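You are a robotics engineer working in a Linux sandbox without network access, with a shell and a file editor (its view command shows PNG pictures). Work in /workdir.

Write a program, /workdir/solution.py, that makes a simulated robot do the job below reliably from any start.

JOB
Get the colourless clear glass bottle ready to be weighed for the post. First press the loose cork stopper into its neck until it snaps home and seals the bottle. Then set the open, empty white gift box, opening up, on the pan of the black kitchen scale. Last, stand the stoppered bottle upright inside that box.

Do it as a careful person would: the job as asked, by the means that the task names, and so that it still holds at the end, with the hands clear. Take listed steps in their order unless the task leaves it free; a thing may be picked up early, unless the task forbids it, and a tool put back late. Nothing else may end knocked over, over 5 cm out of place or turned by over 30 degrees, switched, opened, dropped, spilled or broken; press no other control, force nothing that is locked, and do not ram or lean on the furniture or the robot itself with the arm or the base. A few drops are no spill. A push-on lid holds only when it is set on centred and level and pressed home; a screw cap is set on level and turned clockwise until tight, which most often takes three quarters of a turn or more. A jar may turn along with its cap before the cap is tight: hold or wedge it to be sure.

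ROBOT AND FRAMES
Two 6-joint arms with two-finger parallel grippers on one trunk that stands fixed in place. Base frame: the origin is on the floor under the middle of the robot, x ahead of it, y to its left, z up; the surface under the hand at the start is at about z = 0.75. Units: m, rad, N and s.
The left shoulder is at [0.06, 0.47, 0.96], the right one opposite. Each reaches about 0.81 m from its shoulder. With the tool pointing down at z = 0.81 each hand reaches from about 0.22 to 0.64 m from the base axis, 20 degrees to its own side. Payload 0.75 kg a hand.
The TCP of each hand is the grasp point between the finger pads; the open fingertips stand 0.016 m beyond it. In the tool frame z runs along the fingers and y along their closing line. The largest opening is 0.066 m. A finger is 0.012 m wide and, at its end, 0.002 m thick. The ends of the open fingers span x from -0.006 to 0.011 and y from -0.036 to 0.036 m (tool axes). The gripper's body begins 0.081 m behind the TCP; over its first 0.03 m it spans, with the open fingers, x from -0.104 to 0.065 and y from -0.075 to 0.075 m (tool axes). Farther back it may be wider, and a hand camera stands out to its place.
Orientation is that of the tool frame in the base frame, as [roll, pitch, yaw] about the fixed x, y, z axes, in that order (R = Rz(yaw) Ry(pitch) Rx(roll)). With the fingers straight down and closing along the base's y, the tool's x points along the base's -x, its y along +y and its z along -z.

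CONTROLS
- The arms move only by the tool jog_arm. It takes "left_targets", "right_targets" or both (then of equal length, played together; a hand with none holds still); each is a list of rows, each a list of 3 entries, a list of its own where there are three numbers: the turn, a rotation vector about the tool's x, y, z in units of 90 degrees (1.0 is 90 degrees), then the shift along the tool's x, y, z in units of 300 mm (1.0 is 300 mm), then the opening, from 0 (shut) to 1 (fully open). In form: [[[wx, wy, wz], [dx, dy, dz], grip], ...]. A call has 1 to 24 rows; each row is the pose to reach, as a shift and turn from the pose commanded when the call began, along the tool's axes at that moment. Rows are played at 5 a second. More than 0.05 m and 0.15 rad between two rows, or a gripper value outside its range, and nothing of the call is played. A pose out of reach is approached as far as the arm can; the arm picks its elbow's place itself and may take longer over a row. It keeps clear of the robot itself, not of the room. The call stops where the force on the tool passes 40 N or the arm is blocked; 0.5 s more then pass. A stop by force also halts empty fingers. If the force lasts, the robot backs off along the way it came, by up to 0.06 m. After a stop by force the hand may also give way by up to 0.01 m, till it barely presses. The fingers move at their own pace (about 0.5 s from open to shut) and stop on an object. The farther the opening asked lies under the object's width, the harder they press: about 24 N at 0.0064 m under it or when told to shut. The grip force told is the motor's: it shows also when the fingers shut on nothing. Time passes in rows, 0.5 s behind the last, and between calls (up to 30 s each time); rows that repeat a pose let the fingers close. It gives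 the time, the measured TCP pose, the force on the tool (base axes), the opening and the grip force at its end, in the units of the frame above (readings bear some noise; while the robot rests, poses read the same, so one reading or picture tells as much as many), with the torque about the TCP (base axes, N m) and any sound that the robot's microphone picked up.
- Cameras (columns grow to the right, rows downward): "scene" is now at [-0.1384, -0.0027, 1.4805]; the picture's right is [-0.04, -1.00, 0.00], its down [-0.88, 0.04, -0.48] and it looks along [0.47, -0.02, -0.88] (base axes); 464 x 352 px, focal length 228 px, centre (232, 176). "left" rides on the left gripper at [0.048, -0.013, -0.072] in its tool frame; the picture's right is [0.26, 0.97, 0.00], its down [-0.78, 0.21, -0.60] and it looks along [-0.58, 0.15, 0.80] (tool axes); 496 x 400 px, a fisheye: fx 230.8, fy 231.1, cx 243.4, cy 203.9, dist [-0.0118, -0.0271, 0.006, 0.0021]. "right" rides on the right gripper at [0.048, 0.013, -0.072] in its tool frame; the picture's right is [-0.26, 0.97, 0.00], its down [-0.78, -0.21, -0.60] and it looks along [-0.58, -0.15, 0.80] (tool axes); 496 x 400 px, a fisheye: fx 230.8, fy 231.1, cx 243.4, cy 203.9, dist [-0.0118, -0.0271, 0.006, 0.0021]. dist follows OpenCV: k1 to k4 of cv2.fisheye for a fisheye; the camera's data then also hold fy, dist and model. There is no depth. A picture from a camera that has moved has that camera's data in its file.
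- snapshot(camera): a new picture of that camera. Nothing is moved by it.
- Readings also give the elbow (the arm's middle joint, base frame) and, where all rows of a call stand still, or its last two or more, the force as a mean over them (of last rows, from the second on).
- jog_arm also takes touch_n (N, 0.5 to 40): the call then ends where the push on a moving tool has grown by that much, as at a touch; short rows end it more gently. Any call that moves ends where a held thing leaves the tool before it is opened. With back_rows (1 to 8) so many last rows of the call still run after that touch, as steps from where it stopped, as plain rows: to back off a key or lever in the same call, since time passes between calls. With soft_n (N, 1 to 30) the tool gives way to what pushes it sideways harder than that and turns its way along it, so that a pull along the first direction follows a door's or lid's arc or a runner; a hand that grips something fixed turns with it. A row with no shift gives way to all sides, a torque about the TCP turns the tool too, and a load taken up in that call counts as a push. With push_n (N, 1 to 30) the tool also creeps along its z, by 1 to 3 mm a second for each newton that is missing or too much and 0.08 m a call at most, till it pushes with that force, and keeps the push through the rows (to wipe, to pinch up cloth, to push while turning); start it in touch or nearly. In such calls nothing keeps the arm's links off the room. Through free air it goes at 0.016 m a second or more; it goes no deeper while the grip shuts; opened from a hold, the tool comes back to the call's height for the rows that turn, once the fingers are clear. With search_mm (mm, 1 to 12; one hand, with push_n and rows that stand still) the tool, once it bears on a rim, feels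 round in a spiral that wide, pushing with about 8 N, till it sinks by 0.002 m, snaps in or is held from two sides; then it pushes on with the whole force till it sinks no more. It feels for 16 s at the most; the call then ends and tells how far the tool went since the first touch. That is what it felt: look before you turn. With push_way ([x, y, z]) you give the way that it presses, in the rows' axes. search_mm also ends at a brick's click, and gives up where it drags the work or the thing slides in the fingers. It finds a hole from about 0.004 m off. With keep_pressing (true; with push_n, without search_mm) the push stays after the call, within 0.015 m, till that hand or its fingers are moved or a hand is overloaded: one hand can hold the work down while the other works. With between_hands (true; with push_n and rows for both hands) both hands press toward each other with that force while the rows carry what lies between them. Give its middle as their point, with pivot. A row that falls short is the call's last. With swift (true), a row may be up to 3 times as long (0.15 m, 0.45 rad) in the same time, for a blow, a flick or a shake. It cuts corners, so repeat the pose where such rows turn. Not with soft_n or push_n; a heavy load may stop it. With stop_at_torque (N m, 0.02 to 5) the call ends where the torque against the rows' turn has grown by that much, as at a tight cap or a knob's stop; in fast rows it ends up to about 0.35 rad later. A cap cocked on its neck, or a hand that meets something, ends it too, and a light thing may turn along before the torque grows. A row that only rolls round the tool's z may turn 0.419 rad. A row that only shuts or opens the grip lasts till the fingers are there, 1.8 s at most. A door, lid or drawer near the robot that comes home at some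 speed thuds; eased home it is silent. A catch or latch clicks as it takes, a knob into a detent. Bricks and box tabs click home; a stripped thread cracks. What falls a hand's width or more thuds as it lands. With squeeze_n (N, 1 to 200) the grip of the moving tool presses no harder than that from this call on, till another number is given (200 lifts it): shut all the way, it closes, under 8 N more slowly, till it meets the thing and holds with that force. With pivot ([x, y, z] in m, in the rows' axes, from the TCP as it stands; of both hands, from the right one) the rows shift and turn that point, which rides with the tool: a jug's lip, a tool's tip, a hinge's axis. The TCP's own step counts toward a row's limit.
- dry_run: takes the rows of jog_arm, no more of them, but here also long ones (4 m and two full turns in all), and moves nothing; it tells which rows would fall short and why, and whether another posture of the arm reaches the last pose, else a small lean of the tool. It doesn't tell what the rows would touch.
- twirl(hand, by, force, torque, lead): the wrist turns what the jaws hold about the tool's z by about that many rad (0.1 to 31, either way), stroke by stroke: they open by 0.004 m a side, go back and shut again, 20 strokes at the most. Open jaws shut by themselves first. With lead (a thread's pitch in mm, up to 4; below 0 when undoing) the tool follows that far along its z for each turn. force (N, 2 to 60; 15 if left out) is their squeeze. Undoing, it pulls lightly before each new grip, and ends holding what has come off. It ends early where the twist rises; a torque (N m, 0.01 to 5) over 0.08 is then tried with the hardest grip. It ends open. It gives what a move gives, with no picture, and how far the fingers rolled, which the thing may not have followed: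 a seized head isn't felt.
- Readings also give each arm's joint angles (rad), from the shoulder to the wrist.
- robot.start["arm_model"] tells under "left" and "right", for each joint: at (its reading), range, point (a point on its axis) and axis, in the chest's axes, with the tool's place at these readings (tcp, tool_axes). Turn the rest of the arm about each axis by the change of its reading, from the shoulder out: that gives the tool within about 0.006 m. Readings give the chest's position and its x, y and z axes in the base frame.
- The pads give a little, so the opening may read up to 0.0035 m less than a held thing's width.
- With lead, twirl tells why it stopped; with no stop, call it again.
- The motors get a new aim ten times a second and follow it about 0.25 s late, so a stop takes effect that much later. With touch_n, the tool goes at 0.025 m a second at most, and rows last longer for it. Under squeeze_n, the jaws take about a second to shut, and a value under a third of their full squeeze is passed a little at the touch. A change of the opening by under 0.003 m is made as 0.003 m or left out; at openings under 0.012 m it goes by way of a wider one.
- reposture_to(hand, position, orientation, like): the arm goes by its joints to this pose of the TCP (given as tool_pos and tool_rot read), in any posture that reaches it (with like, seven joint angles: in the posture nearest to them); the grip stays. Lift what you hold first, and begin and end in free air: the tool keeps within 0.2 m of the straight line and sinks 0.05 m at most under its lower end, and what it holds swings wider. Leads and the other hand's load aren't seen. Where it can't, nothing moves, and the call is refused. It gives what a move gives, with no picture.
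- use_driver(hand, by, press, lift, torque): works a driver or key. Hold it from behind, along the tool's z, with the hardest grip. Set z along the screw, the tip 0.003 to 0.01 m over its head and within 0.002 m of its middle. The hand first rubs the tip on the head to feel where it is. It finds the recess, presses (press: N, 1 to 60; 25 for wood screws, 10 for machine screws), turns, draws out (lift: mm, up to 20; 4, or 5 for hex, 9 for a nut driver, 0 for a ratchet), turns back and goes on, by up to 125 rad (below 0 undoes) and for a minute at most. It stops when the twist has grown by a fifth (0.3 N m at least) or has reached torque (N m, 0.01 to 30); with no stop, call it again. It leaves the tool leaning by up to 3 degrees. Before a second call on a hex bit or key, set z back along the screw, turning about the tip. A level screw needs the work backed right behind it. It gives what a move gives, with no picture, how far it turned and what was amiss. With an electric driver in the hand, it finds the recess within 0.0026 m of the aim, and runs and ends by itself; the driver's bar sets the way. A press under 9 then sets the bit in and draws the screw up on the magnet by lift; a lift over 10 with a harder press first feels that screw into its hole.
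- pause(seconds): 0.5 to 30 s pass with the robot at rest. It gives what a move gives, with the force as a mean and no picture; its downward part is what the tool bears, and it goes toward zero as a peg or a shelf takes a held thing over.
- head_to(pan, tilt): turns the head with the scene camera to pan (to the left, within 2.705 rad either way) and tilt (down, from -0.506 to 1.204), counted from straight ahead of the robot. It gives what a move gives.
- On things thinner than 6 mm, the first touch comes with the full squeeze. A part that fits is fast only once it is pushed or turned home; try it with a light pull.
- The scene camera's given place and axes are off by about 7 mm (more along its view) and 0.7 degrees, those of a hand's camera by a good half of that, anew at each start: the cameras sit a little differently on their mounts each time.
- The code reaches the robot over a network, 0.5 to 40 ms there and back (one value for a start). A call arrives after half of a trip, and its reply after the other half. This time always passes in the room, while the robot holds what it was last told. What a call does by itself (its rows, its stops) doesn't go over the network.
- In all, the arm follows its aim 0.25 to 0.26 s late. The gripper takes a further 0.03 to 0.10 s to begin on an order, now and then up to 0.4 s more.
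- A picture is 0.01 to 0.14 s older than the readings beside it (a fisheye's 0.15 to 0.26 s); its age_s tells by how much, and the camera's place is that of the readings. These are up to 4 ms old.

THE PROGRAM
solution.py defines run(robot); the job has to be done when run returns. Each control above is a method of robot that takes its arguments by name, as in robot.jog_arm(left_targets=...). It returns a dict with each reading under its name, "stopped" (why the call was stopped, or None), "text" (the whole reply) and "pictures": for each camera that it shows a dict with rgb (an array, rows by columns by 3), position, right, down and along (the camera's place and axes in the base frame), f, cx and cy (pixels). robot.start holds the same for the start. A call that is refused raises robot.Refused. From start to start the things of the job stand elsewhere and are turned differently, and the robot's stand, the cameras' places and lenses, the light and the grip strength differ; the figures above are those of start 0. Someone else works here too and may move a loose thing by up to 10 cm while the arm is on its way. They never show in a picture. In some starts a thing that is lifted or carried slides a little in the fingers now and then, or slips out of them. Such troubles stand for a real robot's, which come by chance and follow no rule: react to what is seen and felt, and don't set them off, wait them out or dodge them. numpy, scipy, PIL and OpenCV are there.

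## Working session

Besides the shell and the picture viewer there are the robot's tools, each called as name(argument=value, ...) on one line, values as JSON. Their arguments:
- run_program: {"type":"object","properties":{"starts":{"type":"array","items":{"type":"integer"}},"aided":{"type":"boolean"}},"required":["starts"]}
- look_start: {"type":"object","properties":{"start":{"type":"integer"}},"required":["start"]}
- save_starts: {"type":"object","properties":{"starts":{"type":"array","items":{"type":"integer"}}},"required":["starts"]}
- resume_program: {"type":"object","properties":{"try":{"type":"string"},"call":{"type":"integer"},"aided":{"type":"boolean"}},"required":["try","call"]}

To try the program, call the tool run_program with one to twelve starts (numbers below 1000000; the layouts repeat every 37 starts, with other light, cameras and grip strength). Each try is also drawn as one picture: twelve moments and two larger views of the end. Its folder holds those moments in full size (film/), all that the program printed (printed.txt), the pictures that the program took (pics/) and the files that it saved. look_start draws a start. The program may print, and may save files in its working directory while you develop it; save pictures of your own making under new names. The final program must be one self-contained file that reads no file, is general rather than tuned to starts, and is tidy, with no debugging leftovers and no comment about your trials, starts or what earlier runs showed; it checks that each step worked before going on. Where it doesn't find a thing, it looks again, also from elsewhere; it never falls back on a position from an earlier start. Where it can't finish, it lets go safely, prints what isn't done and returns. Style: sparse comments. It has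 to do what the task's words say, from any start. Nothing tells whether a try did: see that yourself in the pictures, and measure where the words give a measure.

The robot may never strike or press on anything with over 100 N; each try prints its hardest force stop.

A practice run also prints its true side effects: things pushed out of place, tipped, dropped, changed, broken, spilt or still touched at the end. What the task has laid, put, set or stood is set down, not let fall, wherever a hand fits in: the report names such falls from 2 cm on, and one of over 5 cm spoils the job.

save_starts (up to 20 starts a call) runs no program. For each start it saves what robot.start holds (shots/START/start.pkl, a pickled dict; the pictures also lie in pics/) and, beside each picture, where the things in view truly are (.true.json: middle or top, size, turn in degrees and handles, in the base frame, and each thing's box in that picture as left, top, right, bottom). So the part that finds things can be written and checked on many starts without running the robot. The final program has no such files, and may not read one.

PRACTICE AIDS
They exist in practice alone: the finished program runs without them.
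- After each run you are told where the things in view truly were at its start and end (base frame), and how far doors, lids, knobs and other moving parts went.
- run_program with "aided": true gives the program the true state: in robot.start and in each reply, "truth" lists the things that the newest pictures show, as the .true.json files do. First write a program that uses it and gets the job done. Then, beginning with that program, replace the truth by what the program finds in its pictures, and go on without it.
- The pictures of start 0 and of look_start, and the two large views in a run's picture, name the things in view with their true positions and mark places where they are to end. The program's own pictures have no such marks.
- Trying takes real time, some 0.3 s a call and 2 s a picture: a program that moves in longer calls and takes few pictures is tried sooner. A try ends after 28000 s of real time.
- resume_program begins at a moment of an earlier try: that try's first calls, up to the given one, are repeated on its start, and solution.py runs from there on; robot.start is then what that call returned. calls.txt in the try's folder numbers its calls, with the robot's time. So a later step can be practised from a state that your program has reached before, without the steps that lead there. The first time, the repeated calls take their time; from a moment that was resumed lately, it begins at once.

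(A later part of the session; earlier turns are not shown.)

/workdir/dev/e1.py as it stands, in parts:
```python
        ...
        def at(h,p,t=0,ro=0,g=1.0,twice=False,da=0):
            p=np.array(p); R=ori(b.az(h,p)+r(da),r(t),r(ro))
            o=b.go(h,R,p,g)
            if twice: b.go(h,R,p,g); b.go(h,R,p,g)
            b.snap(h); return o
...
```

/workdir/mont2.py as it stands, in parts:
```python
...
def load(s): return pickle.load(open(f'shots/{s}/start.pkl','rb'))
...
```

```bash
cd /workdir; ls runs/003_start2 runs/003_start2/*/ | head -70; grep -v '^\(left_\|right_\|chest\|head\)' runs/003_start2/printed.txt | cut -c1-400| head -36; head -8 runs/003_start2/calls.txt | cut -c1-200
```

```text
runs/003_start2:
calls.txt
film
film.png
log.pkl
pics
printed.txt
solution.py

runs/003_start2/film/:
00_0s.png
01_4s.png
02_10s.png
03_15s.png
04_17s.png
05_26s.png
06_33s.png
07_37s.png
08_43s.png
09_48s.png
10_53s.png
11_53s.png

runs/003_start2/pics/:
000_left.json
000_left.png
000_right.json
000_right.png
000_scene.json
000_scene.png
003_right.json
003_right.png
005_left.json
005_left.png
006_scene.json
006_scene.png
008_left.json
008_left.png
010_left.json
010_left.png
015_left.json
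015_left.png
017_left.json
017_left.png
020_left.json
020_left.png
022_left.json
022_left.png
023_scene.json
023_scene.png
025_left.json
025_left.png
028_left.json
028_left.png
030_left.json
030_left.png
033_left.json
033_left.png
035_left.json
035_left.png
039_left.json
039_left.png
044_left.json
044_left.png
045_scene.json
045_scene.png
047_right.json
047_right.png
051_right.json
051_right.png
clock: 1.1
right t 2.8 to [ 0.3  -0.35  1.12] err [ 1.7  2.6 -1. ] [0.3 0.6 0.1] F [10.0, 5.2, 10.1] None
clock: 2.8
right joints allow a turn about the tool's z of: [2.967, -2.967]
taken ['stopped', 'text', 'taken', 'truth', 'pictures']
left t 4.4 to [0.3  0.35 1.12] err [ 0.9 -1.1 -1.1] [-0.   1.   0.2] F [10.9, -5.0, 9.1] None
left t 5.7 to [0.3  0.35 1.12] err [-0.2  1.4 -1.2] [-0.3  0.  -0.3] F [9.3, -7.3, 7.5] None
left t 6.9 to [0.3  0.35 1.12] err [-0.2  1.3 -1.1] [-0.2 -0.   0.1] F [2.6, -0.2, -3.0] None
left t 8.3 to [0.4  0.25 1.12] err [-3.1  2.4  5.3] [ 0.2 -1.1  0.6] F [-11.9, 8.2, -10.8] None
left t 9.0 to [0.4  0.25 1.12] err [ 0.5 -1.9  0.5] [ 0.1 -0.2 -0.4] F [-14.4, 7.7, -11.9] None
left t 9.8 to [0.4  0.25 1.12] err [ 0.9 -0.9  0.5] [ 0.1  0.1 -0.4] F [-2.9, 1.5, -0.9] None
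left t 12.6 to [0.4  0.25 1.12] err [ 0.9 -0.6  0.2] [-0.1  0.4  0.5] F [-0.5, -0.5, 0.4] None
left t 15.4 to [0.4  0.25 1.12] err [ 1.7 -0.2 -3.4] [0.2 0.4 0.1] F [6.6, -5.3, 5.8] None
left t 17.0 to [0.4  0.15 1.12] err [ 1.4  0.5 -7.9] [1.1 0.8 0.1] F [11.9, -10.8, 7.2] None
left t 18.6 to [0.42 0.   1.14] err [-7.   5.1 11.3] [-0.3 -0.9 -0.1] F [-7.5, 12.7, -4.1] None
left t 19.3 to [0.406 0.128 1.136] err [   6.7 -123.    13.8] [-29.3  40.4  73.2] F [0.0, -10.4, 5.8] None
left t 20.1 to [0.4  0.25 1.12] err [  13.9 -244.1   27.3] [-56.4  79.  149.8] F [-1.9, -4.0, -0.4] None
left t 20.8 to [0.4  0.25 1.12] err [  13.5 -243.3   25.4] [-70.8  17.8  85.9] F [-0.4, -6.5, 0.0] None
left t 26.2 to [0.4  0.25 1.12] err [9.8 0.  3.6] [ 2.9 -2.8 -2.7] F [0.3, -1.3, -6.6] None
left t 27.7 to [0.37 0.22 1.  ] err [ 0.7  2.3 13.1] [-1.6 -1.5  0.3] F [-10.4, 8.4, -6.1] None
left t 28.9 to [0.37 0.19 0.9 ] err [-0.6 -1.6  5.6] [0.2 0.2 0.3] F [1.5, -0.4, 5.3] None
left t 29.6 to [0.37 0.19 0.9 ] err [-0.5 -1.7 -2.1] [ 0.  -0.   0.1] F [0.3, -2.4, 6.4] None
left t 30.3 to [0.37 0.19 0.9 ] err [-0.4  0.  -3. ] [ 0.1 -0.  -0.5] F [2.0, -3.4, 5.3] None
left t 31.3 to [0.37 0.17 0.83] err [2.6 0.9 3.9] [0.1 0.2 0.5] F [1.2, -1.6, 6.4] None
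left t 32.0 to [0.37 0.17 0.83] err [ 1.  -0.8 -1.5] [-0.2 -0.2 -0.1] F [1.6, -1.8, 6.2] None
left t 32.8 to [0.37 0.17 0.83] err [-1.6  0.8 -4.2] [ 0.   0.1 -0.2] F [2.4, -1.7, 2.8] None
right t 34.6 to [ 0.33 -0.15  1.1 ] err [-3.  -3.2  6.4] [-0.  -0.5 -0.2] F [-0.2, -1.3, 2.7] None
right t 36.0 to [ 0.296 -0.04   1.07 ] err [2.2 0.1 1.5] [ 0.2 -0.4  0.2] F [1.3, 3.2, 7.1] None
right t 36.7 to [ 0.296 -0.04   1.07 ] err [ 0.1  2.  -0.1] [ 0.3 -0.1  0.2] F [3.0, 2.6, 7.3] None
right t 37.4 to [ 0.296 -0.04   1.07 ] err [ 0.   1.2 -1.2] [0.  0.1 0.2] F [1.5, 1.3, 2.7] None
right t 38.4 to [0.296 0.019 1.07 ] err [-1.4 -4.9 -5.7] [-1.   0.3 -0.3] F [-7.0, -15.1, -6.8] None
right t 39.1 to [0.296 0.019 1.07 ] err [-1.9  0.9 -0.4] [-0.2  0.3  0.2] F [-7.9, -15.2, -6.3] None
right t 39.9 to [0.296 0.019 1.07 ] err [-0.8  2.5  1. ] [0.4 0.1 0.2] F [-3.2, -5.4, -1.0] None
right t 41.1 to [ 0.28 -0.06  1.03] err [ 3.3  3.3 -8.6] [-0.9  0.4 -0.3] F [6.9, 13.4, 1.4] None
right t 42.6 to [ 0.35 -0.1   0.95] err [-2.5 -1.9  7.7] [ 1.2 -0.5  0. ] F [-9.8, -10.6, -2.5] None
right t 44.5 to [ 0.42 -0.13  0.87] err [-0.2  0.6  1.2] [ 0.3 -0.2  0. ] F [-14.7, -13.9, -1.4] None
1 1.1 s head_to
2 2.8 s jog_arm
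3 2.9 s snapshot
4 4.4 s jog_arm
5 4.4 s snapshot
6 4.4 s snapshot
7 5.7 s jog_arm
8 5.7 s snapshot
```

View /workdir/runs/003_start2/film.png

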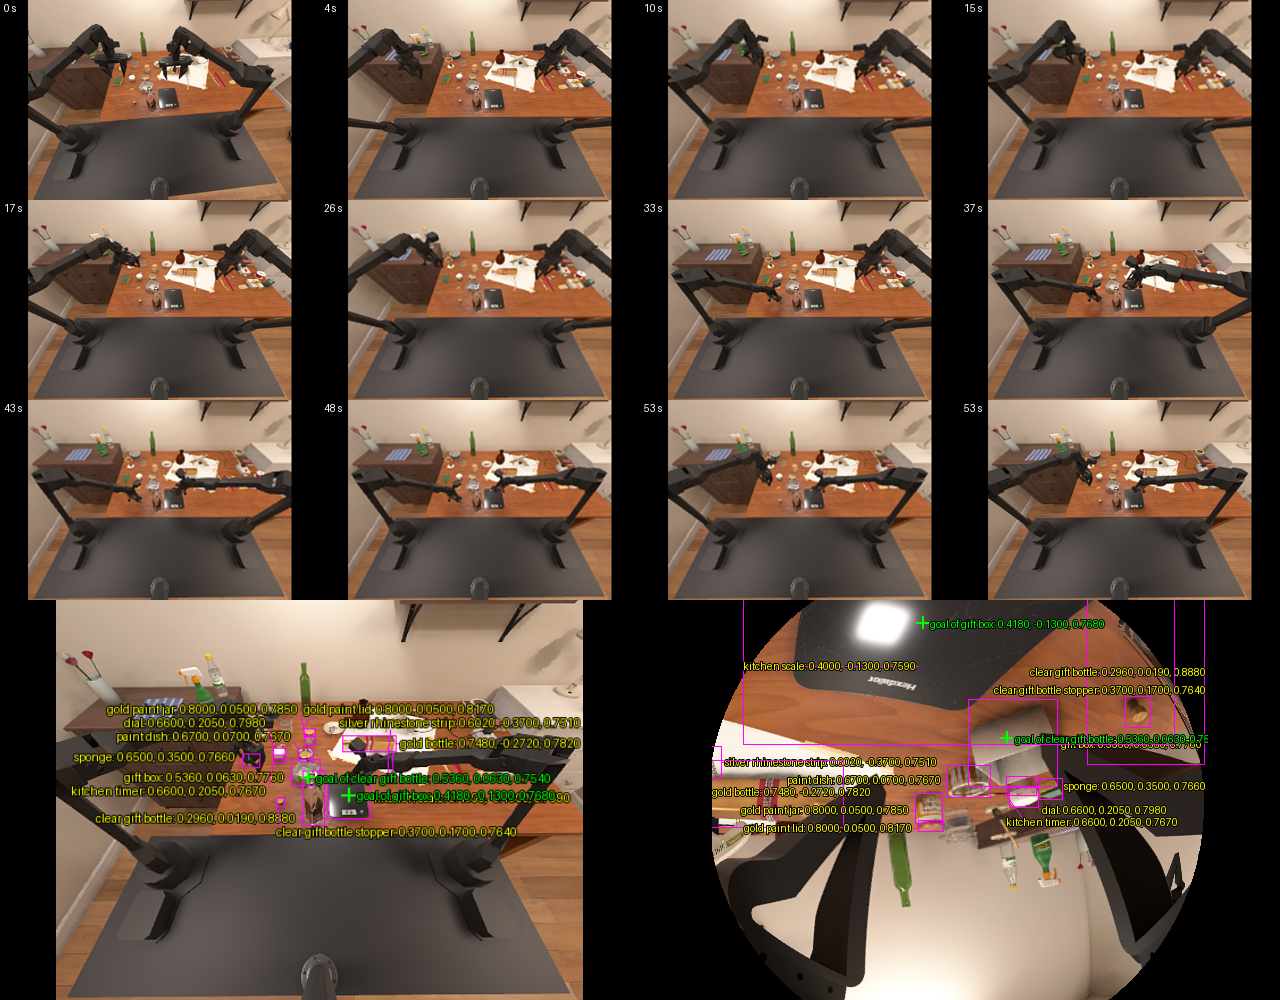

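```bash
cd /workdir; cat > dev/mont.py <<'E'
import sys,cv2,numpy as np,glob,os
# usage: mont.py out cols scale files...
out,cols,sc=sys.argv[1],int(sys.argv[2]),float(sys.argv[3])
ims=[]
for f in sys.argv[4:]:
    im=cv2.imread(f); c=np.zeros((400,496,3),np.uint8); c[:im.shape[0],:im.shape[1]]=im[:400,:496]
    c=cv2.resize(c,None,fx=sc,fy=sc,interpolation=cv2.INTER_CUBIC if sc>1 else cv2.INTER_AREA)
    cv2.putText(c,f.split('/')[1][:3]+':'+os.path.basename(f)[:-4],(2,14),0,0.5,(0,255,255),1); ims.append(c)
while len(ims)%cols: ims.append(ims[0]*0)
cv2.imwrite(out,np.vstack([np.hstack(ims[i:i+cols]) for i in range(0,len(ims),cols)]))
E
python3 -c "
import pickle
L=pickle.load(open('runs/003_start2/log.pkl','rb'))
for i in (2,26,27,29,31,32):
    print(i,[l for l in L[i][2]['text'].split('\n') if not l.startswith(('right_','chest','head'))], [k for k in L[i][2] if k not in L[0][2]])
"; ls runs/003_start2/pics/*.png | tail -14; cd runs/003_start2/pics; cd /workdir; R=runs/003_start2/pics; python3 dev/mont.py v/a.png 3 1.2 $R/010_left.png $R/039_left.png $R/044_left.png $R/051_right.png $R/056_right.png $R/058_right.png
```

```text
2 ['clock: 2.8', 'left_tool_pos: [0.3082, 0.1753, 1.1338]', 'left_tool_rot: [3.135, -0.005, 3.141]', 'left_contact_force: [4.5, -4.5, 5.1]', 'left_torque: [0.32, 0.25, -0.05]', 'left_gripper_width: 0.0659', 'left_gripper_force: 0.0', 'left_joint angles: [0.871, 0.133, 0.0, 1.154, 0.002, 1.864, 0.869]', 'left_elbow: [0.1241, 0.394, 1.2492]', "right joints allow a turn about the tool's z of: [2.967, -2.967]"] ["right joints allow a turn about the tool's z of"]
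26 ['taken'] ['taken']
27 ['clock: 20.8', 'left_tool_pos: [0.4135, 0.0067, 1.1454]', 'left_tool_rot: [2.501, -1.021, -0.246]', 'left_contact_force: [-0.4, -6.5, 0.0]', 'left_torque: [-0.86, 0.47, 0.44]', 'left_gripper_width: 0.0659', 'left_gripper_force: 0.0', 'left_joint angles: [0.899, 0.145, 0.0, 1.491, 0.162, 0.372, -2.972]', 'left_elbow: [0.1241, 0.3899, 1.2479]', 'left hand out of reach, approached as far as the arm can: row 1 (row 1: joint 6 at its end (1 is at the shoulder); short by 0.014 m and 0.105 rad)', "left joints allow a turn about the tool's z of: [0.0, -6.109]"] ['left hand out of reach, approached as far as the arm can', "left joints allow a turn about the tool's z of"]
29 ['clock: 26.2', 'left_tool_pos: [0.4098, 0.25, 1.1236]', 'left_tool_rot: [3.061, 0.534, 2.48]', 'left_contact_force: [0.3, -1.3, -6.6]', 'left_torque: [-0.16, -0.41, 0.01]', 'left_gripper_width: 0.0659', 'left_gripper_force: 0.1', 'left_joint angles: [0.581, -0.155, 0.0, 1.628, -0.044, 1.131, -0.051]', 'left_elbow: [0.07, 0.4631, 1.2659]', "left joints allow a turn about the tool's z of: [2.967, -2.967]"] ["left joints allow a turn about the tool's z of"]
31 ['clock: 27.7', 'left_tool_pos: [0.3707, 0.2223, 1.0131]', 'left_tool_rot: [-3.136, 0.037, 2.469]', 'left_contact_force: [-10.4, 8.4, -6.1]', 'left_torque: [-0.15, -0.42, -0.04]', 'left_gripper_width: 0.0659', 'left_gripper_force: 0.0', 'left_joint angles: [0.67, 0.112, 0.0, 1.59, 0.005, 1.405, -0.002]', 'left_elbow: [0.1321, 0.4129, 1.2519]', "left joints allow a turn about the tool's z of: [2.967, -2.967]"] ["left joints allow a turn about the tool's z of"]
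32 ['taken'] ['taken']
runs/003_start2/pics/045_scene.png
runs/003_start2/pics/047_right.png
runs/003_start2/pics/051_right.png
runs/003_start2/pics/052_scene.png
runs/003_start2/pics/056_right.png
runs/003_start2/pics/058_right.png
runs/003_start2/pics/061_right.png
runs/003_start2/pics/063_right.png
runs/003_start2/pics/065_right.png
runs/003_start2/pics/068_right.png
runs/003_start2/pics/072_left.png
runs/003_start2/pics/073_right.png
runs/003_start2/pics/075_left.png
runs/003_start2/pics/076_right.png
```

View /workdir/v/a.png

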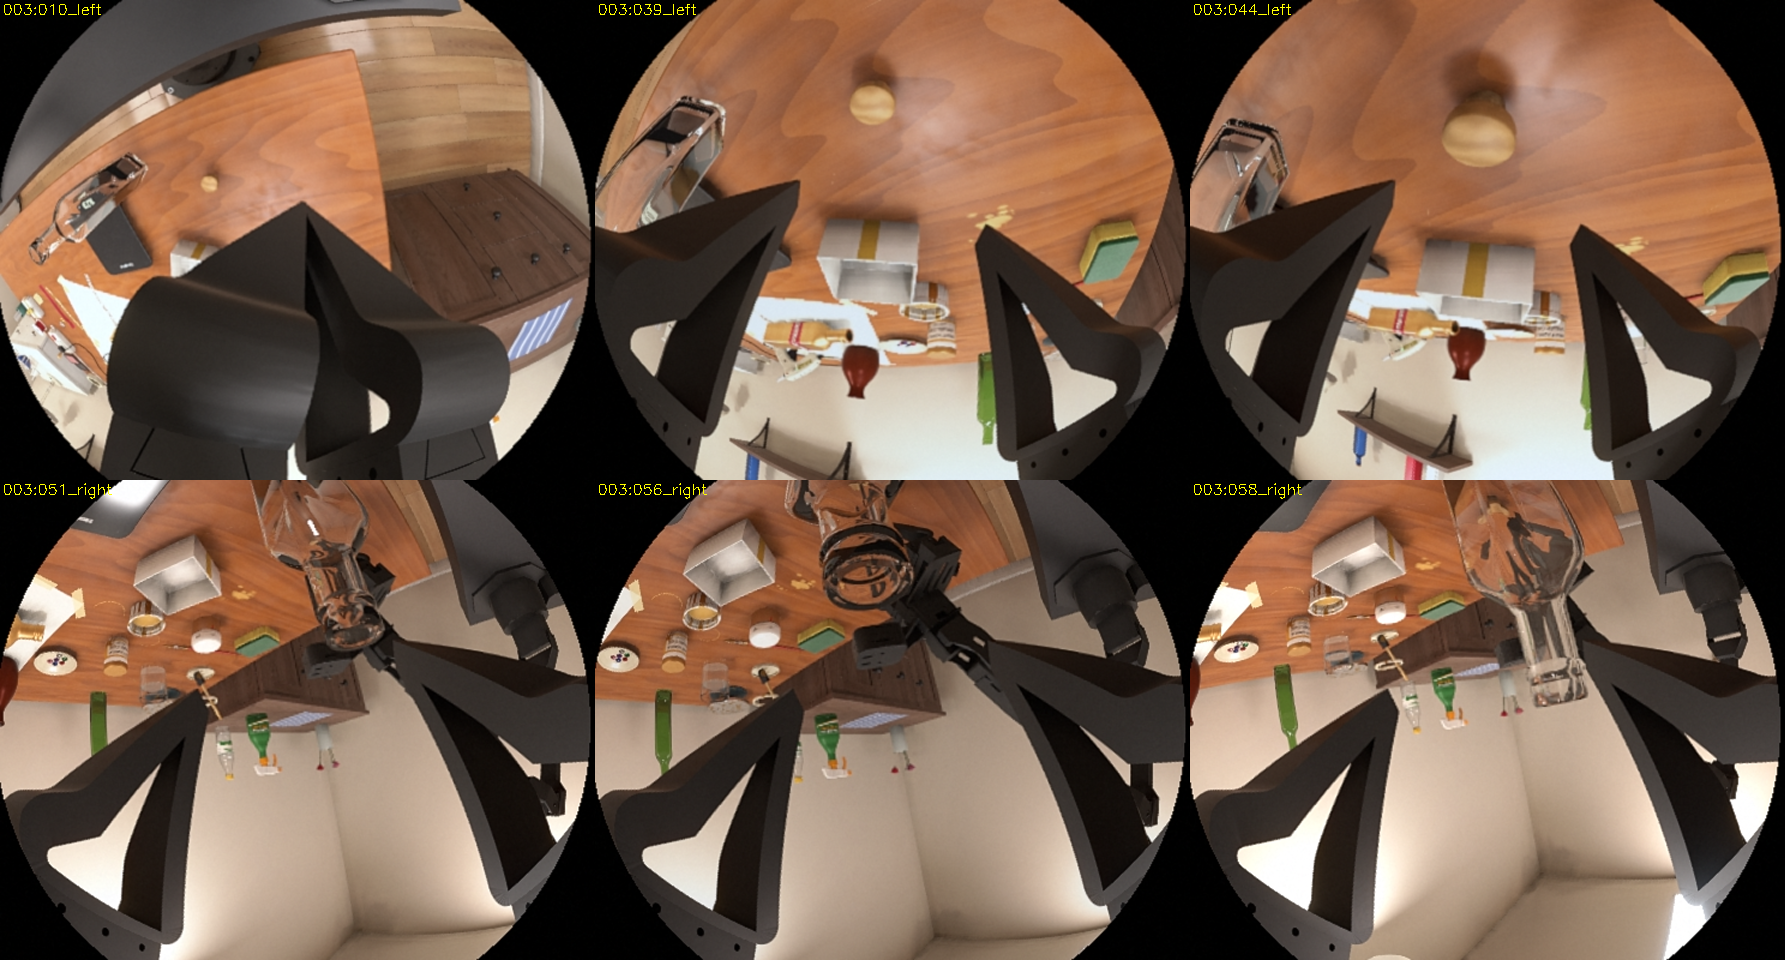

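```bash
cd /workdir
python3 - <<'E'
import cv2,numpy as np
R='runs/003_start2/pics/'
def crop(f,x0,y0,w,h,s):
    im=cv2.imread(R+f)[y0:y0+h,x0:x0+w]
    return cv2.resize(im,None,fx=s,fy=s,interpolation=cv2.INTER_CUBIC)
a=crop('072_left.png',150,50,200,200,3); b=crop('058_right.png',190,10,200,200,3); c=crop('056_right.png',130,0,200,200,3)
cv2.imwrite('v/a.png',np.hstack([a,b,c]))
E
```

```text
(no output)
```

View /workdir/v/a.png

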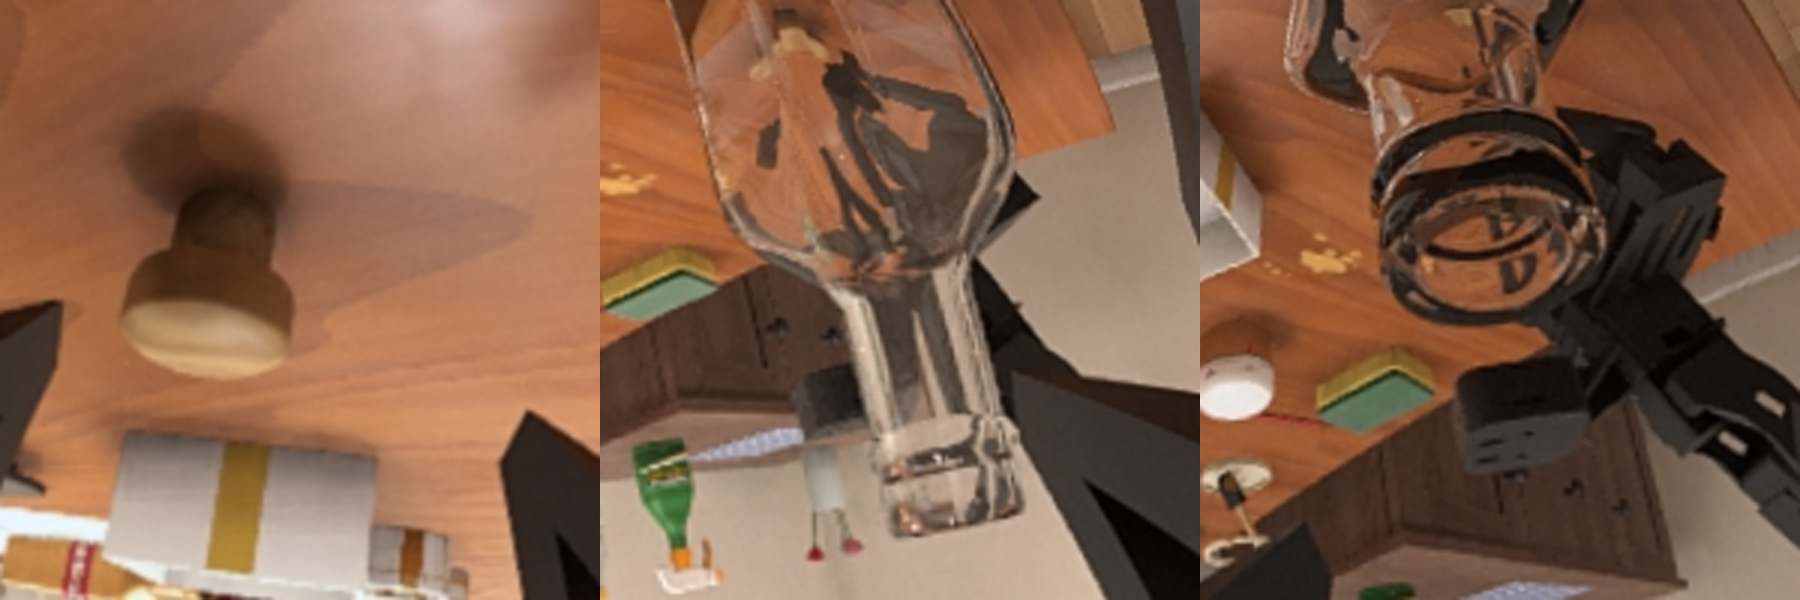

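```bash
cd /workdir; cat > dev/geo.py <<'E'
import numpy as np, cv2, pickle, json
from scipy.spatial.transform import Rotation as Rot
def rv(v): return Rot.from_rotvec(v).as_matrix()
def lg(R): return Rot.from_matrix(R).as_rotvec()
class Cam:
    def __init__(s,p):
        s.rgb=p['rgb']; s.p=np.array(p['position'],float)
        s.R=Rot.from_matrix(np.array([p['right'],p['down'],p['along']],float).T).as_matrix()
        s.f=np.array([p['f'],p.get('fy',p['f'])]); s.c=np.array([p['cx'],p['cy']])-0.5; s.k=p.get('dist')
    def pc(s,X):
        if s.k is None: return X[...,:2]/X[...,2:]*s.f+s.c
        r=np.hypot(X[...,0],X[...,1])+1e-12; t=np.arctan2(r,X[...,2]); k=s.k; t2=t*t
        d=t*(1+t2*(k[0]+t2*(k[1]+t2*(k[2]+t2*k[3]))))
        return X[...,:2]*(d/r)[...,None]*s.f+s.c
    def proj(s,X): return s.pc((np.asarray(X)-s.p)@s.R)
    def bear(s,uv):
        m=(np.asarray(uv,float)-s.c)/s.f
        if s.k is None:
            v=np.concatenate([m,np.ones_like(m[...,:1])],-1); return v/np.linalg.norm(v,axis=-1,keepdims=True)
        d=np.linalg.norm(m,axis=-1)+1e-12; t=d.copy(); k=s.k
        for _ in range(12):
            t2=t*t; t=d/(1+t2*(k[0]+t2*(k[1]+t2*(k[2]+t2*k[3]))))
        return np.concatenate([m*(np.sin(t)/d)[...,None],np.cos(t)[...,None]],-1)
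def truth(s):
    d={}
    for c in ['scene','left','right']:
        for t in json.load(open(f'/workdir/shots/{s%37}/pics/000_{c}.true.json'))['things']:
            d[t['name']+('_top' if 'top' in t else '')]=t
    return d
def world(s):
    "R,t base->world (world = base of layout 0)"
    t=truth(s)['kitchen scale pan_top']; R=rv([0,0,np.radians(-90-t['yaw'])])
    return R,np.array([0.318,-0.13,0.768])-R@np.array(t['top'])
sift=cv2.SIFT_create(2500,contrastThreshold=0.015)
def feats(rgb):
    g=cv2.cvtColor(rgb,cv2.COLOR_RGB2GRAY); g=cv2.resize(g,None,fx=2,fy=2,interpolation=cv2.INTER_CUBIC)
    k,d=sift.detectAndCompute(g,None)
    uv=(np.array([x.pt for x in k])-0.25+0.5)/2-0.5; sz=np.array([x.size for x in k])/2
    d=np.sqrt(d/d.sum(1,keepdims=True)).astype(np.float32)
    ok=sz<12
    return uv[ok],d[ok]
E
cat > dev/sfm.py <<'E'
import sys; sys.path.insert(0,'dev')
from geo import *
import scipy.sparse as sp, scipy.sparse.linalg as spl
V=[]
def add(s,name,p,o):
    c=Cam(p); R,t=world(s); c.R=R@c.R; c.p=R@c.p+t; c.R0=c.R.copy(); c.p0=c.p.copy(); c.s=s; c.name=name
    c.uv,c.d=feats(c.rgb); c.b=c.bear(c.uv); c.rgb=None; V.append(c)
for s in range(40):
    o=pickle.load(open(f'shots/{s}/start.pkl','rb'))
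    for n,p in o['pictures'].items(): add(s,n,p,o)
for n,k,o in pickle.load(open('runs/003_start2/log.pkl','rb'))[1:]:
    for n,p in o['pictures'].items():
        if n!='scene': add(2,n,p,o)
print(len(V),np.mean([len(c.uv) for c in V]))
off=np.cumsum([0]+[len(c.uv) for c in V]); pairs=[]
rng=np.random.default_rng(0)
for i,a in enumerate(V):
    for j in range(i):
        b=V[j]
        if i<120 and rng.random()>0.35: continue
        if i>=120 and j<120 and rng.random()>0.3: continue
        S=a.d@b.d.T; m=S.argmax(1); best=S[np.arange(len(m)),m]; mut=S.argmax(0)[m]==np.arange(len(m))
        S[np.arange(len(m)),m]=0; ok=mut&((1-best)<0.6*(1-S.max(1)))
        ia=np.nonzero(ok)[0]; ib=m[ia]
        if a.name==b.name and a.name!='scene':
            k=np.linalg.norm(a.uv[ia]-b.uv[ib],axis=1)>0; ia,ib=ia[k],ib[k]
        ra,rb=a.b[ia]@a.R.T,b.b[ib]@b.R.T
        ta,tb=(0.76-a.p[2])/ra[:,2],(0.76-b.p[2])/rb[:,2]
        Xa=a.p+ra*ta[:,None]
        k=~((ta>0)&(Xa[:,0]<0.23))
        ia,ib=ia[k],ib[k]
        k=(a.b[ia,2]>0.45)&(b.b[ib,2]>0.45); ia,ib=ia[k],ib[k]
        if len(ia)<20: continue
        E,inl=cv2.findEssentialMat(a.b[ia,:2]/a.b[ia,2:],b.b[ib,:2]/b.b[ib,2:],np.eye(3),cv2.USAC_MAGSAC,0.999,0.005)
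        if inl is None or inl.sum()<15: continue
        k=inl.ravel()>0; pairs.append(np.c_[off[i]+ia[k],off[j]+ib[k]])
P=np.vstack(pairs); print(len(pairs),len(P))
pickle.dump((V,off,P),open('dev/sfm1.pkl','wb'))
E
time python3 dev/sfm.py
cat > dev/sfm2.py <<'E'
import sys; sys.path.insert(0,'dev')
from geo import *
import scipy.sparse as sp, scipy.sparse.linalg as spl
from scipy.sparse.csgraph import connected_components
V,off,P=pickle.load(open('dev/sfm1.pkl','rb'))
n,lab=connected_components(sp.coo_matrix((np.ones(len(P)),(P[:,0],P[:,1])),shape=(off[-1],)*2),directed=False)
cam=np.repeat(np.arange(len(V)),np.diff(off)); B=np.vstack([c.b for c in V]); D=np.vstack([c.d for c in V])
order=np.argsort(lab); groups=np.split(order,np.nonzero(np.diff(lab[order]))[0]+1); groups=[g for g in groups if len(g)>=4]
def tri(thr):
    Rs=np.array([c.R for c in V]); ps=np.array([c.p for c in V]); X=[];oi=[];pi=[]
    for g in groups:
        r=np.einsum('nij,nj->ni',Rs[cam[g]],B[g]); p=ps[cam[g]]; M=np.eye(3)-r[:,:,None]*r[:,None]; w=np.ones(len(g))
        x=(p+r*0.6).mean(0)
        for _ in range(5):
            A=(M*w[:,None,None]).sum(0); x=np.linalg.solve(A+1e-9*np.eye(3),np.einsum('n,nij,nj->i',w,M,p))
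            d=x-p; L=np.linalg.norm(d,axis=1); e=np.linalg.norm(d/L[:,None]-r,axis=1); w=1/(1+(e/thr*2)**2)/L**2
        k=e<thr
        if k.sum()<4 or k.mean()<0.6 or np.median(L)<0.15 or r[k].std(0).max()<0.025 or (x[2]>0.95 and x[0]<0.5 and abs(x[1])<0.6): continue
        oi.append(g[k]); pi.append(np.full(k.sum(),len(X))); X.append(x)
    return np.array(X),np.concatenate(oi),np.concatenate(pi)
def skew(v):
    K=np.zeros(v.shape[:-1]+(3,3)); K[...,0,1]=-v[...,2];K[...,0,2]=v[...,1];K[...,1,2]=-v[...,0]; return K-np.swapaxes(K,-1,-2)
for thr,sc,plane in [(0.1,0.01,0),(0.04,0.004,0),(0.015,0.002,0),(0.008,0.0015,1),(0.006,0.0012,1)]:
    X,oi,pi=tri(thr); ci=cam[oi]; nc=len(V); N=len(oi)
    for it in range(8):
        Rs=np.array([c.R for c in V]); ps=np.array([c.p for c in V])
        r=np.einsum('nij,nj->ni',Rs[ci],B[oi]); d=X[pi]-ps[ci]; L=np.linalg.norm(d,axis=1); u=d/L[:,None]; e=u-r; en=np.linalg.norm(e,axis=1)
        w=1/np.sqrt(1+(en/sc)**2)/sc
        JX=(np.eye(3)-u[:,:,None]*u[:,None])/L[:,None,None]*w[:,None,None]; JC=np.concatenate([skew(r)*w[:,None,None],-JX],2); ew=(e*w[:,None]).ravel()
        Jc=sp.bsr_matrix((JC,ci,np.arange(N+1)),shape=(3*N,6*nc)).tocsr(); Jx=sp.bsr_matrix((JX,pi,np.arange(N+1)),shape=(3*N,3*len(X))).tocsr()
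        pw=np.array([[1/0.007]*3+[1/0.004]*3 if c.name=='scene' else [1/0.1]*3+[1/0.03]*3 for c in V]).ravel()**2
        pe=np.array([np.r_[lg(c.R@c.R0.T),c.p-c.p0] for c in V]).ravel()
        Hxx=np.zeros((len(X),3,3)); np.add.at(Hxx,pi,np.einsum('nki,nkj->nij',JX,JX)); Hxx+=np.eye(3)*10
        Hi=sp.bsr_matrix((np.linalg.inv(Hxx),np.arange(len(X)),np.arange(len(X)+1))).tocsr()
        W=Jc.T@Jx; gx=Jx.T@ew; gc=Jc.T@ew+pw*pe
        dc=-np.linalg.solve((Jc.T@Jc-W@Hi@W.T).toarray()+np.diag(pw),gc-W@(Hi@gx)); dx=-Hi@(gx+W.T@dc)
        X+=dx.reshape(-1,3)
        for c,v in zip(V,dc.reshape(-1,6)): c.R=rv(v[:3])@c.R; c.p=c.p+v[3:]
    print(thr,len(X),N,np.median(en)*231,np.mean(en<0.005))
k=en<0.005
pickle.dump(dict(X=X,pi=pi[k],D=D[oi[k]],ci=ci[k],V=[(c.s,c.name,c.R,c.p,c.R0,c.p0) for c in V]),open('dev/map.pkl','wb'))
print(np.histogram(X[:,2],np.arange(0.73,0.79,0.003)))
for i,c in enumerate(V):
    if i<24 or i>=120: print(i,c.s,c.name,(ci[k]==i).sum(),np.round(np.degrees(lg(c.R@c.R0.T)),1),np.round((c.p-c.p0)*1e3,1))
E
time python3 dev/sfm2.py
```

```text
147 2005.8775510204082
1685 94522
0.1 1920 28616 0.475623794530565 0.8103508526698351
0.04 2221 33258 0.42526124660876197 0.8210355403211257
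0.015 2149 30640 0.37124096229742015 0.8621736292428198
0.008 2019 27595 0.3317059778078468 0.9169052364558797
0.006 1933 25609 0.3108476303350731 0.9545862782615486
(array([  2,   5,   2,   4,   7,   9,  20,  43,  90, 226, 160, 102,  67,
        66,  59,  90,  46,  49,  63,  37]), array([0.73 , 0.733, 0.736, 0.739, 0.742, 0.745, 0.748, 0.751, 0.754,
       0.757, 0.76 , 0.763, 0.766, 0.769, 0.772, 0.775, 0.778, 0.781,
       0.784, 0.787, 0.79 ]))
0 0 scene 140 [ 0.1 -0.2 -0. ] [ 2.7 -2.3 -1.5]
1 0 right 182 [1.5 1.3 4.6] [-3.  -4.5  6.9]
2 0 left 209 [0.2 1.5 1.7] [-1.3  4.4  2.5]
3 1 scene 187 [ 0.4 -0.2  0.4] [-6.8 -2.8 -0.7]
4 1 right 162 [0.5 0.5 1. ] [-7.1  0.4  8.5]
5 1 left 240 [-1.3 -1.8 -3.2] [-14.    2.1   7.7]
6 2 scene 122 [ 0.1  0.2 -0.3] [-4.2 -0.9  3.7]
7 2 right 179 [1.1 2.6 2.4] [ 2.2 -6.3 -3. ]
8 2 left 284 [-0.7  2.8 -4.7] [-2.9  6.6 -0.1]
9 3 scene 103 [ 0.1 -0.   0.3] [-3.1 -3.3  5. ]
10 3 right 167 [-1.1 -2.  -1.5] [-0.   1.6 -2.9]
11 3 left 225 [ 1.  -1.9 -0. ] [-2.4 -5.5 -1.9]
12 4 scene 129 [ 0.8 -0.3  0.2] [  7.1   4.4 -11.4]
13 4 right 91 [-0.8  2.3  1.3] [ 0.9  3.5 -1.3]
14 4 left 243 [-0.4  0.4 -6. ] [-6.8  7.   9.5]
15 5 scene 89 [-0.2  0.3 -0.5] [ 2.1  3.5 10.5]
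16 5 right 142 [-2.3 -0.7  0.5] [-0.7  3.2  2.8]
17 5 left 293 [-0.2 -3.   0. ] [-7.7 -8.2  0.9]
18 6 scene 202 [-0.2  0.1 -0.1] [15.3  5.2 -6.9]
19 6 right 56 [1.9 0.9 1.4] [1.4 5.4 7.5]
20 6 left 282 [ 2.3 -1.7  0.1] [-1.9 -5.5  4.4]
21 7 scene 99 [0.1 0.6 0. ] [-4.4 -0.1  2.7]
22 7 right 210 [1.6 0.2 0.7] [-7.2  1.2  5.8]
23 7 left 265 [-1.7  0.3  0.4] [-8.7 -3.1 10.5]
120 2 right 138 [1.7 1.6 1.8] [ 0.3 12.7 -4.9]
121 2 left 195 [-2.   2.5 -3.7] [-2.7 -8.6 -1.8]
122 2 left 139 [-2.1  2.3 -4.4] [-3.7  1.3 -2.9]
123 2 left 90 [-2.1  2.4 -4.4] [-3.3  1.4 -2.7]
124 2 left 267 [-1.7  2.7 -4.7] [-2.3  4.7 -0.3]
125 2 left 136 [-1.7  3.1 -2.7] [-2.2  1.8 -4.4]
126 2 left 43 [-1.3  3.1 -3.9] [-3.8 -0.5 -6.6]
127 2 left 141 [ 2.4  3.3 -2.8] [ 3.1  0.9 -5. ]
128 2 left 207 [ 3.7  1.6 -0.8] [ 8.1  8.4 -2.2]
129 2 left 201 [ 1.6  0.  -1.5] [ 6.7 -0.6 -1. ]
130 2 left 214 [ 1.8 -0.2 -1.6] [ 6.5 -0.8 -1. ]
131 2 left 274 [ 1.7  0.1 -5.1] [-1.  -0.9 -7.1]
132 2 left 212 [-2.1  1.3 -3.4] [-2.3  6.5  5.4]
133 2 left 40 [ 0.   1.7 -2.2] [-0.8  2.3  1.4]
134 2 left 11 [ 1.   0.5 -1.3] [ 2.4 -0.6  0.1]
135 2 right 122 [-0.3  2.1  0.4] [ 1.4 -4.7  3.6]
136 2 right 145 [-0.1  0.7  0.6] [4.2 2.4 3.9]
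137 2 right 119 [-0.2  0.7  0.7] [3.9 1.9 3.6]
138 2 right 129 [-0.8  0.5 -0.5] [7.6 4.3 7.6]
139 2 right 119 [-0.1  0.4 -0.4] [6.  1.7 5.2]
140 2 right 85 [2.7 0.3 1.2] [-3.1  0.3  1. ]
141 2 right 70 [-1.1  1.7  0.3] [ 2.  -5.7  6.3]
142 2 right 122 [-0.2  0.5  0.1] [13.2 10.9  1.3]
143 2 left 10 [ 2.2 -0.  -0.1] [0.8 4.5 3.2]
144 2 right 122 [-0.2  0.4 -0.4] [7.1 1.2 2.9]
145 2 left 187 [-2.4  0.8 -3.4] [ -4.7   3.9 -12.2]
146 2 right 131 [-0.2  0.4 -0.4] [7.1 1.3 2.8]
real	3m28.766s
user	5m34.542s
sys	0m10.302s

real	0m14.288s
user	0m13.460s
sys	0m0.504s
```

```bash
cd /workdir; cat > dev/base1.py <<'E'
import numpy as np, pickle, time
from scipy.spatial.transform import Rotation as Rot
SH={'left':np.array([0.06,0.47,0.96]),'right':np.array([0.06,-0.47,0.96])}
def rv(v): return Rot.from_rotvec(v).as_matrix()
def lg(R): return Rot.from_matrix(R).as_rotvec()
def rz(a): return rv([0,0,a])
def ry(a): return rv([0,a,0])
def ori(az,tilt,roll=0): return rz(az)@ry(np.pi-tilt)@rz(roll)
UP,FO,HA,BE=0.3059,0.3,0.2,0.1974
LO=np.array([-2.9,-1.7,0.3,-2.9,-1.7,-2.9]); HI=np.array([2.9,1.12,3.0,2.9,2.1,2.9])
def fk(h,q):
    A=rz(q[0]); F=A@ry(q[1]+q[2]); R=F@rz(q[3])@ry(q[4])@rz(q[5])
    return R,SH[h]+(A@ry(q[1]+BE))[:,2]*UP+F[:,2]*FO+R[:,2]*HA
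def ik(h,R,p):
    w=p-R[:,2]*HA-SH[h]; d=np.linalg.norm(w)
    if d>UP+FO: return None
    a=np.arctan2(w[1],w[0]); s=np.arccos(w[2]/d)-np.arccos((UP**2+d*d-FO**2)/(2*UP*d))-BE
    e=np.arccos((d*d-UP**2-FO**2)/(2*UP*FO))+BE
    r1,b,r2=Rot.from_matrix((rz(a)@ry(s+e)).T@R).as_euler('ZYZ')
    if abs(r1)>np.pi/2: r1-=np.pi*np.sign(r1); b=-b; r2-=np.pi*np.sign(r2)
    q=np.array([a,s,e,r1,b,r2])
    return q if (q>LO).all() and (q<HI).all() else None
class Bot:
    def __init__(s,robot):
        s.r=robot; s.last=robot.start; s.log=[('start',{},robot.start)]
        s.cmd={h:s.pose(h) for h in SH}; s.g={h:1.0 for h in SH}; s.T={}; s.note(robot.start)
    def note(s,o):
        for t in o.get('truth',[]): s.T[t['name']+('_top' if 'top' in t else '')]=t
    def call(s,name,**k):
        o=getattr(s.r,name)(**k); s.log.append((name,k,o)); s.note(o)
        if 'left_tool_pos' in o: s.last=o
        ex=[l for l in o['text'].split('\n') if not l.startswith(('left_','right_','chest','head','clock','taken')) and 'joints allow' not in l]
        if ex: print('   >>',len(s.log)-1,ex)
        return o
    def pose(s,h): return Rot.from_euler('xyz',s.last[h+'_tool_rot']).as_matrix(),np.array(s.last[h+'_tool_pos'])
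    def play(s,h,poses,hold=2,**k):
        poses=list(poses)+[poses[-1]]*hold
        while poses:
            part,poses=poses[:24],poses[24:]; R0,p0=s.cmd[h]
            rows=[[list(lg(R0.T@R)/(np.pi/2)),list(R0.T@(p-p0)/0.3),s.g[h]] for R,p in part]
            o=s.call('jog_arm',**{h+'_targets':rows},**k); s.cmd[h]=part[-1]
        R,p=s.cmd[h]; R1,p1=s.pose(h)
        print(len(s.log)-1,h,'t',o['clock'],'cmd',np.round(p,4),'err',np.round((p1-p)*1e3,1),np.round(np.degrees(lg(R1@R.T)),1),'F',o[h+'_contact_force'],o[h+'_gripper_width'],o[h+'_gripper_force'],o['stopped'])
        if o['stopped'] or 'push_n' in k: s.cmd[h]=s.pose(h)
        return o
    def line(s,h,R,p,step=0.04,**k):
        R0,p0=s.cmd[h]; w=lg(R0.T@R); d=np.array(p)-p0
        n=max(1,int(np.ceil(max(np.linalg.norm(w)/0.13,np.linalg.norm(d)/step))))
        return s.play(h,[(R0@rv(w*i/n),p0+d*i/n) for i in range(1,n+1)],**k)
    def shift(s,h,d,**k): return s.line(h,s.cmd[h][0],s.cmd[h][1]+d,**k)
    def swing(s,h,R,p,**k):
        q0,q1=ik(h,*s.cmd[h]),ik(h,R,p)
        for n in range(1,200):
            P=[fk(h,q0+(q1-q0)*i/n) for i in range(n+1)]
            if all(np.linalg.norm(a[1]-b[1])<0.045 and np.linalg.norm(lg(a[0].T@b[0]))<0.14 for a,b in zip(P,P[1:])): break
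        return s.play(h,P[1:],**k)
    def az(s,h,p): return np.arctan2(p[1]-SH[h][1],p[0]-SH[h][0])
    def snap(s,c): return s.call('snapshot',camera=c)
    def save(s): pickle.dump(s.log,open('log.pkl','wb'))
E
cat > dev/e2.py <<'E'
def run(robot):
    b=Bot(robot); r=np.radians; rng=np.random.default_rng(int(abs(robot.start['left_tool_pos'][1])*1e4))
    try:
        b.call('head_to',pan=0.0,tilt=0.95)
        for h,sg in (('right',-1),('left',1)):
            p=np.array([0.36,0.42*sg,1.12]); b.swing(h,ori(b.az(h,p),0),p)
        b.snap('scene')
        for h,sg in (('left',1),('right',-1)):
            n=0
            while n<22:
                p=np.array([rng.uniform(.25,.5),sg*rng.uniform(-.1,.3),rng.uniform(1.1,1.14)])
                if n>=16: p=np.array([rng.uniform(.3,.5),sg*rng.uniform(.27,.33),rng.uniform(.9,1.0) if n>16 else 1.12])
                R=ori(b.az(h,p)+r(rng.uniform(-25,25)),r(rng.uniform(0,40)),r(rng.uniform(-50,50)))
                if ik(h,R,p) is None: continue
                n+=1; b.swing(h,R,p,hold=3); b.snap(h)
                if n%5==0:
                    b.shift(h,rng.normal(size=3)*0.008,hold=3); b.snap(h)
            if h=='left':
                for ax in range(3):
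                    for d in (2,2,2,-2,-2,-2,-2,1,-1):
                        b.shift(h,np.eye(3)[ax]*d*1e-3)
                b.call('pause',seconds=3); b.shift(h,np.zeros(3))
            for g in (0.7,0.45,0.2,0,1):
                b.g[h]=g; b.shift(h,np.zeros(3),hold=3); b.snap(h)
            p=np.array([0.36,0.42*sg,1.12]); b.swing(h,ori(b.az(h,p),0),p)
    finally: b.save()
E
cat dev/base1.py dev/e2.py > solution.py; python3 -c "
exec(open('dev/base1.py').read())
for s in (0,4):
  o=pickle.load(open(f'shots/{s}/start.pkl','rb'))
  for h in SH:
    print(ik(h,Rot.from_euler('xyz',o[h+'_tool_rot']).as_matrix(),np.array(o[h+'_tool_pos'])),o[h+'_joint angles'])
"
```

```text
[-8.75837465e-01  1.68654741e-01  1.10492850e+00  1.75993020e-03
  1.87780788e+00 -8.73699678e-01] [0.874, 0.171, 0.0, 1.103, 0.0, 1.878, 0.873]
[ 1.06728548e+00  5.04040706e-01  5.84624314e-01 -1.93783027e-03
  2.06636812e+00  1.06575129e+00] [1.066, 0.504, 0.0, 0.585, -0.002, 2.065, 1.065]
[-0.85408976 -0.05412428  1.38453038  0.00195105  1.82094622 -0.85200187] [0.853, -0.054, 0.0, 1.384, 0.0, 1.82, 0.852]
[ 1.72573338e-03 -3.37641130e-01  1.58411253e+00 -6.08773835e-04
  1.90012313e+00  3.12146486e-03] [0.0, -0.337, 0.0, 1.583, 0.0, 1.901, 0.002]
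```

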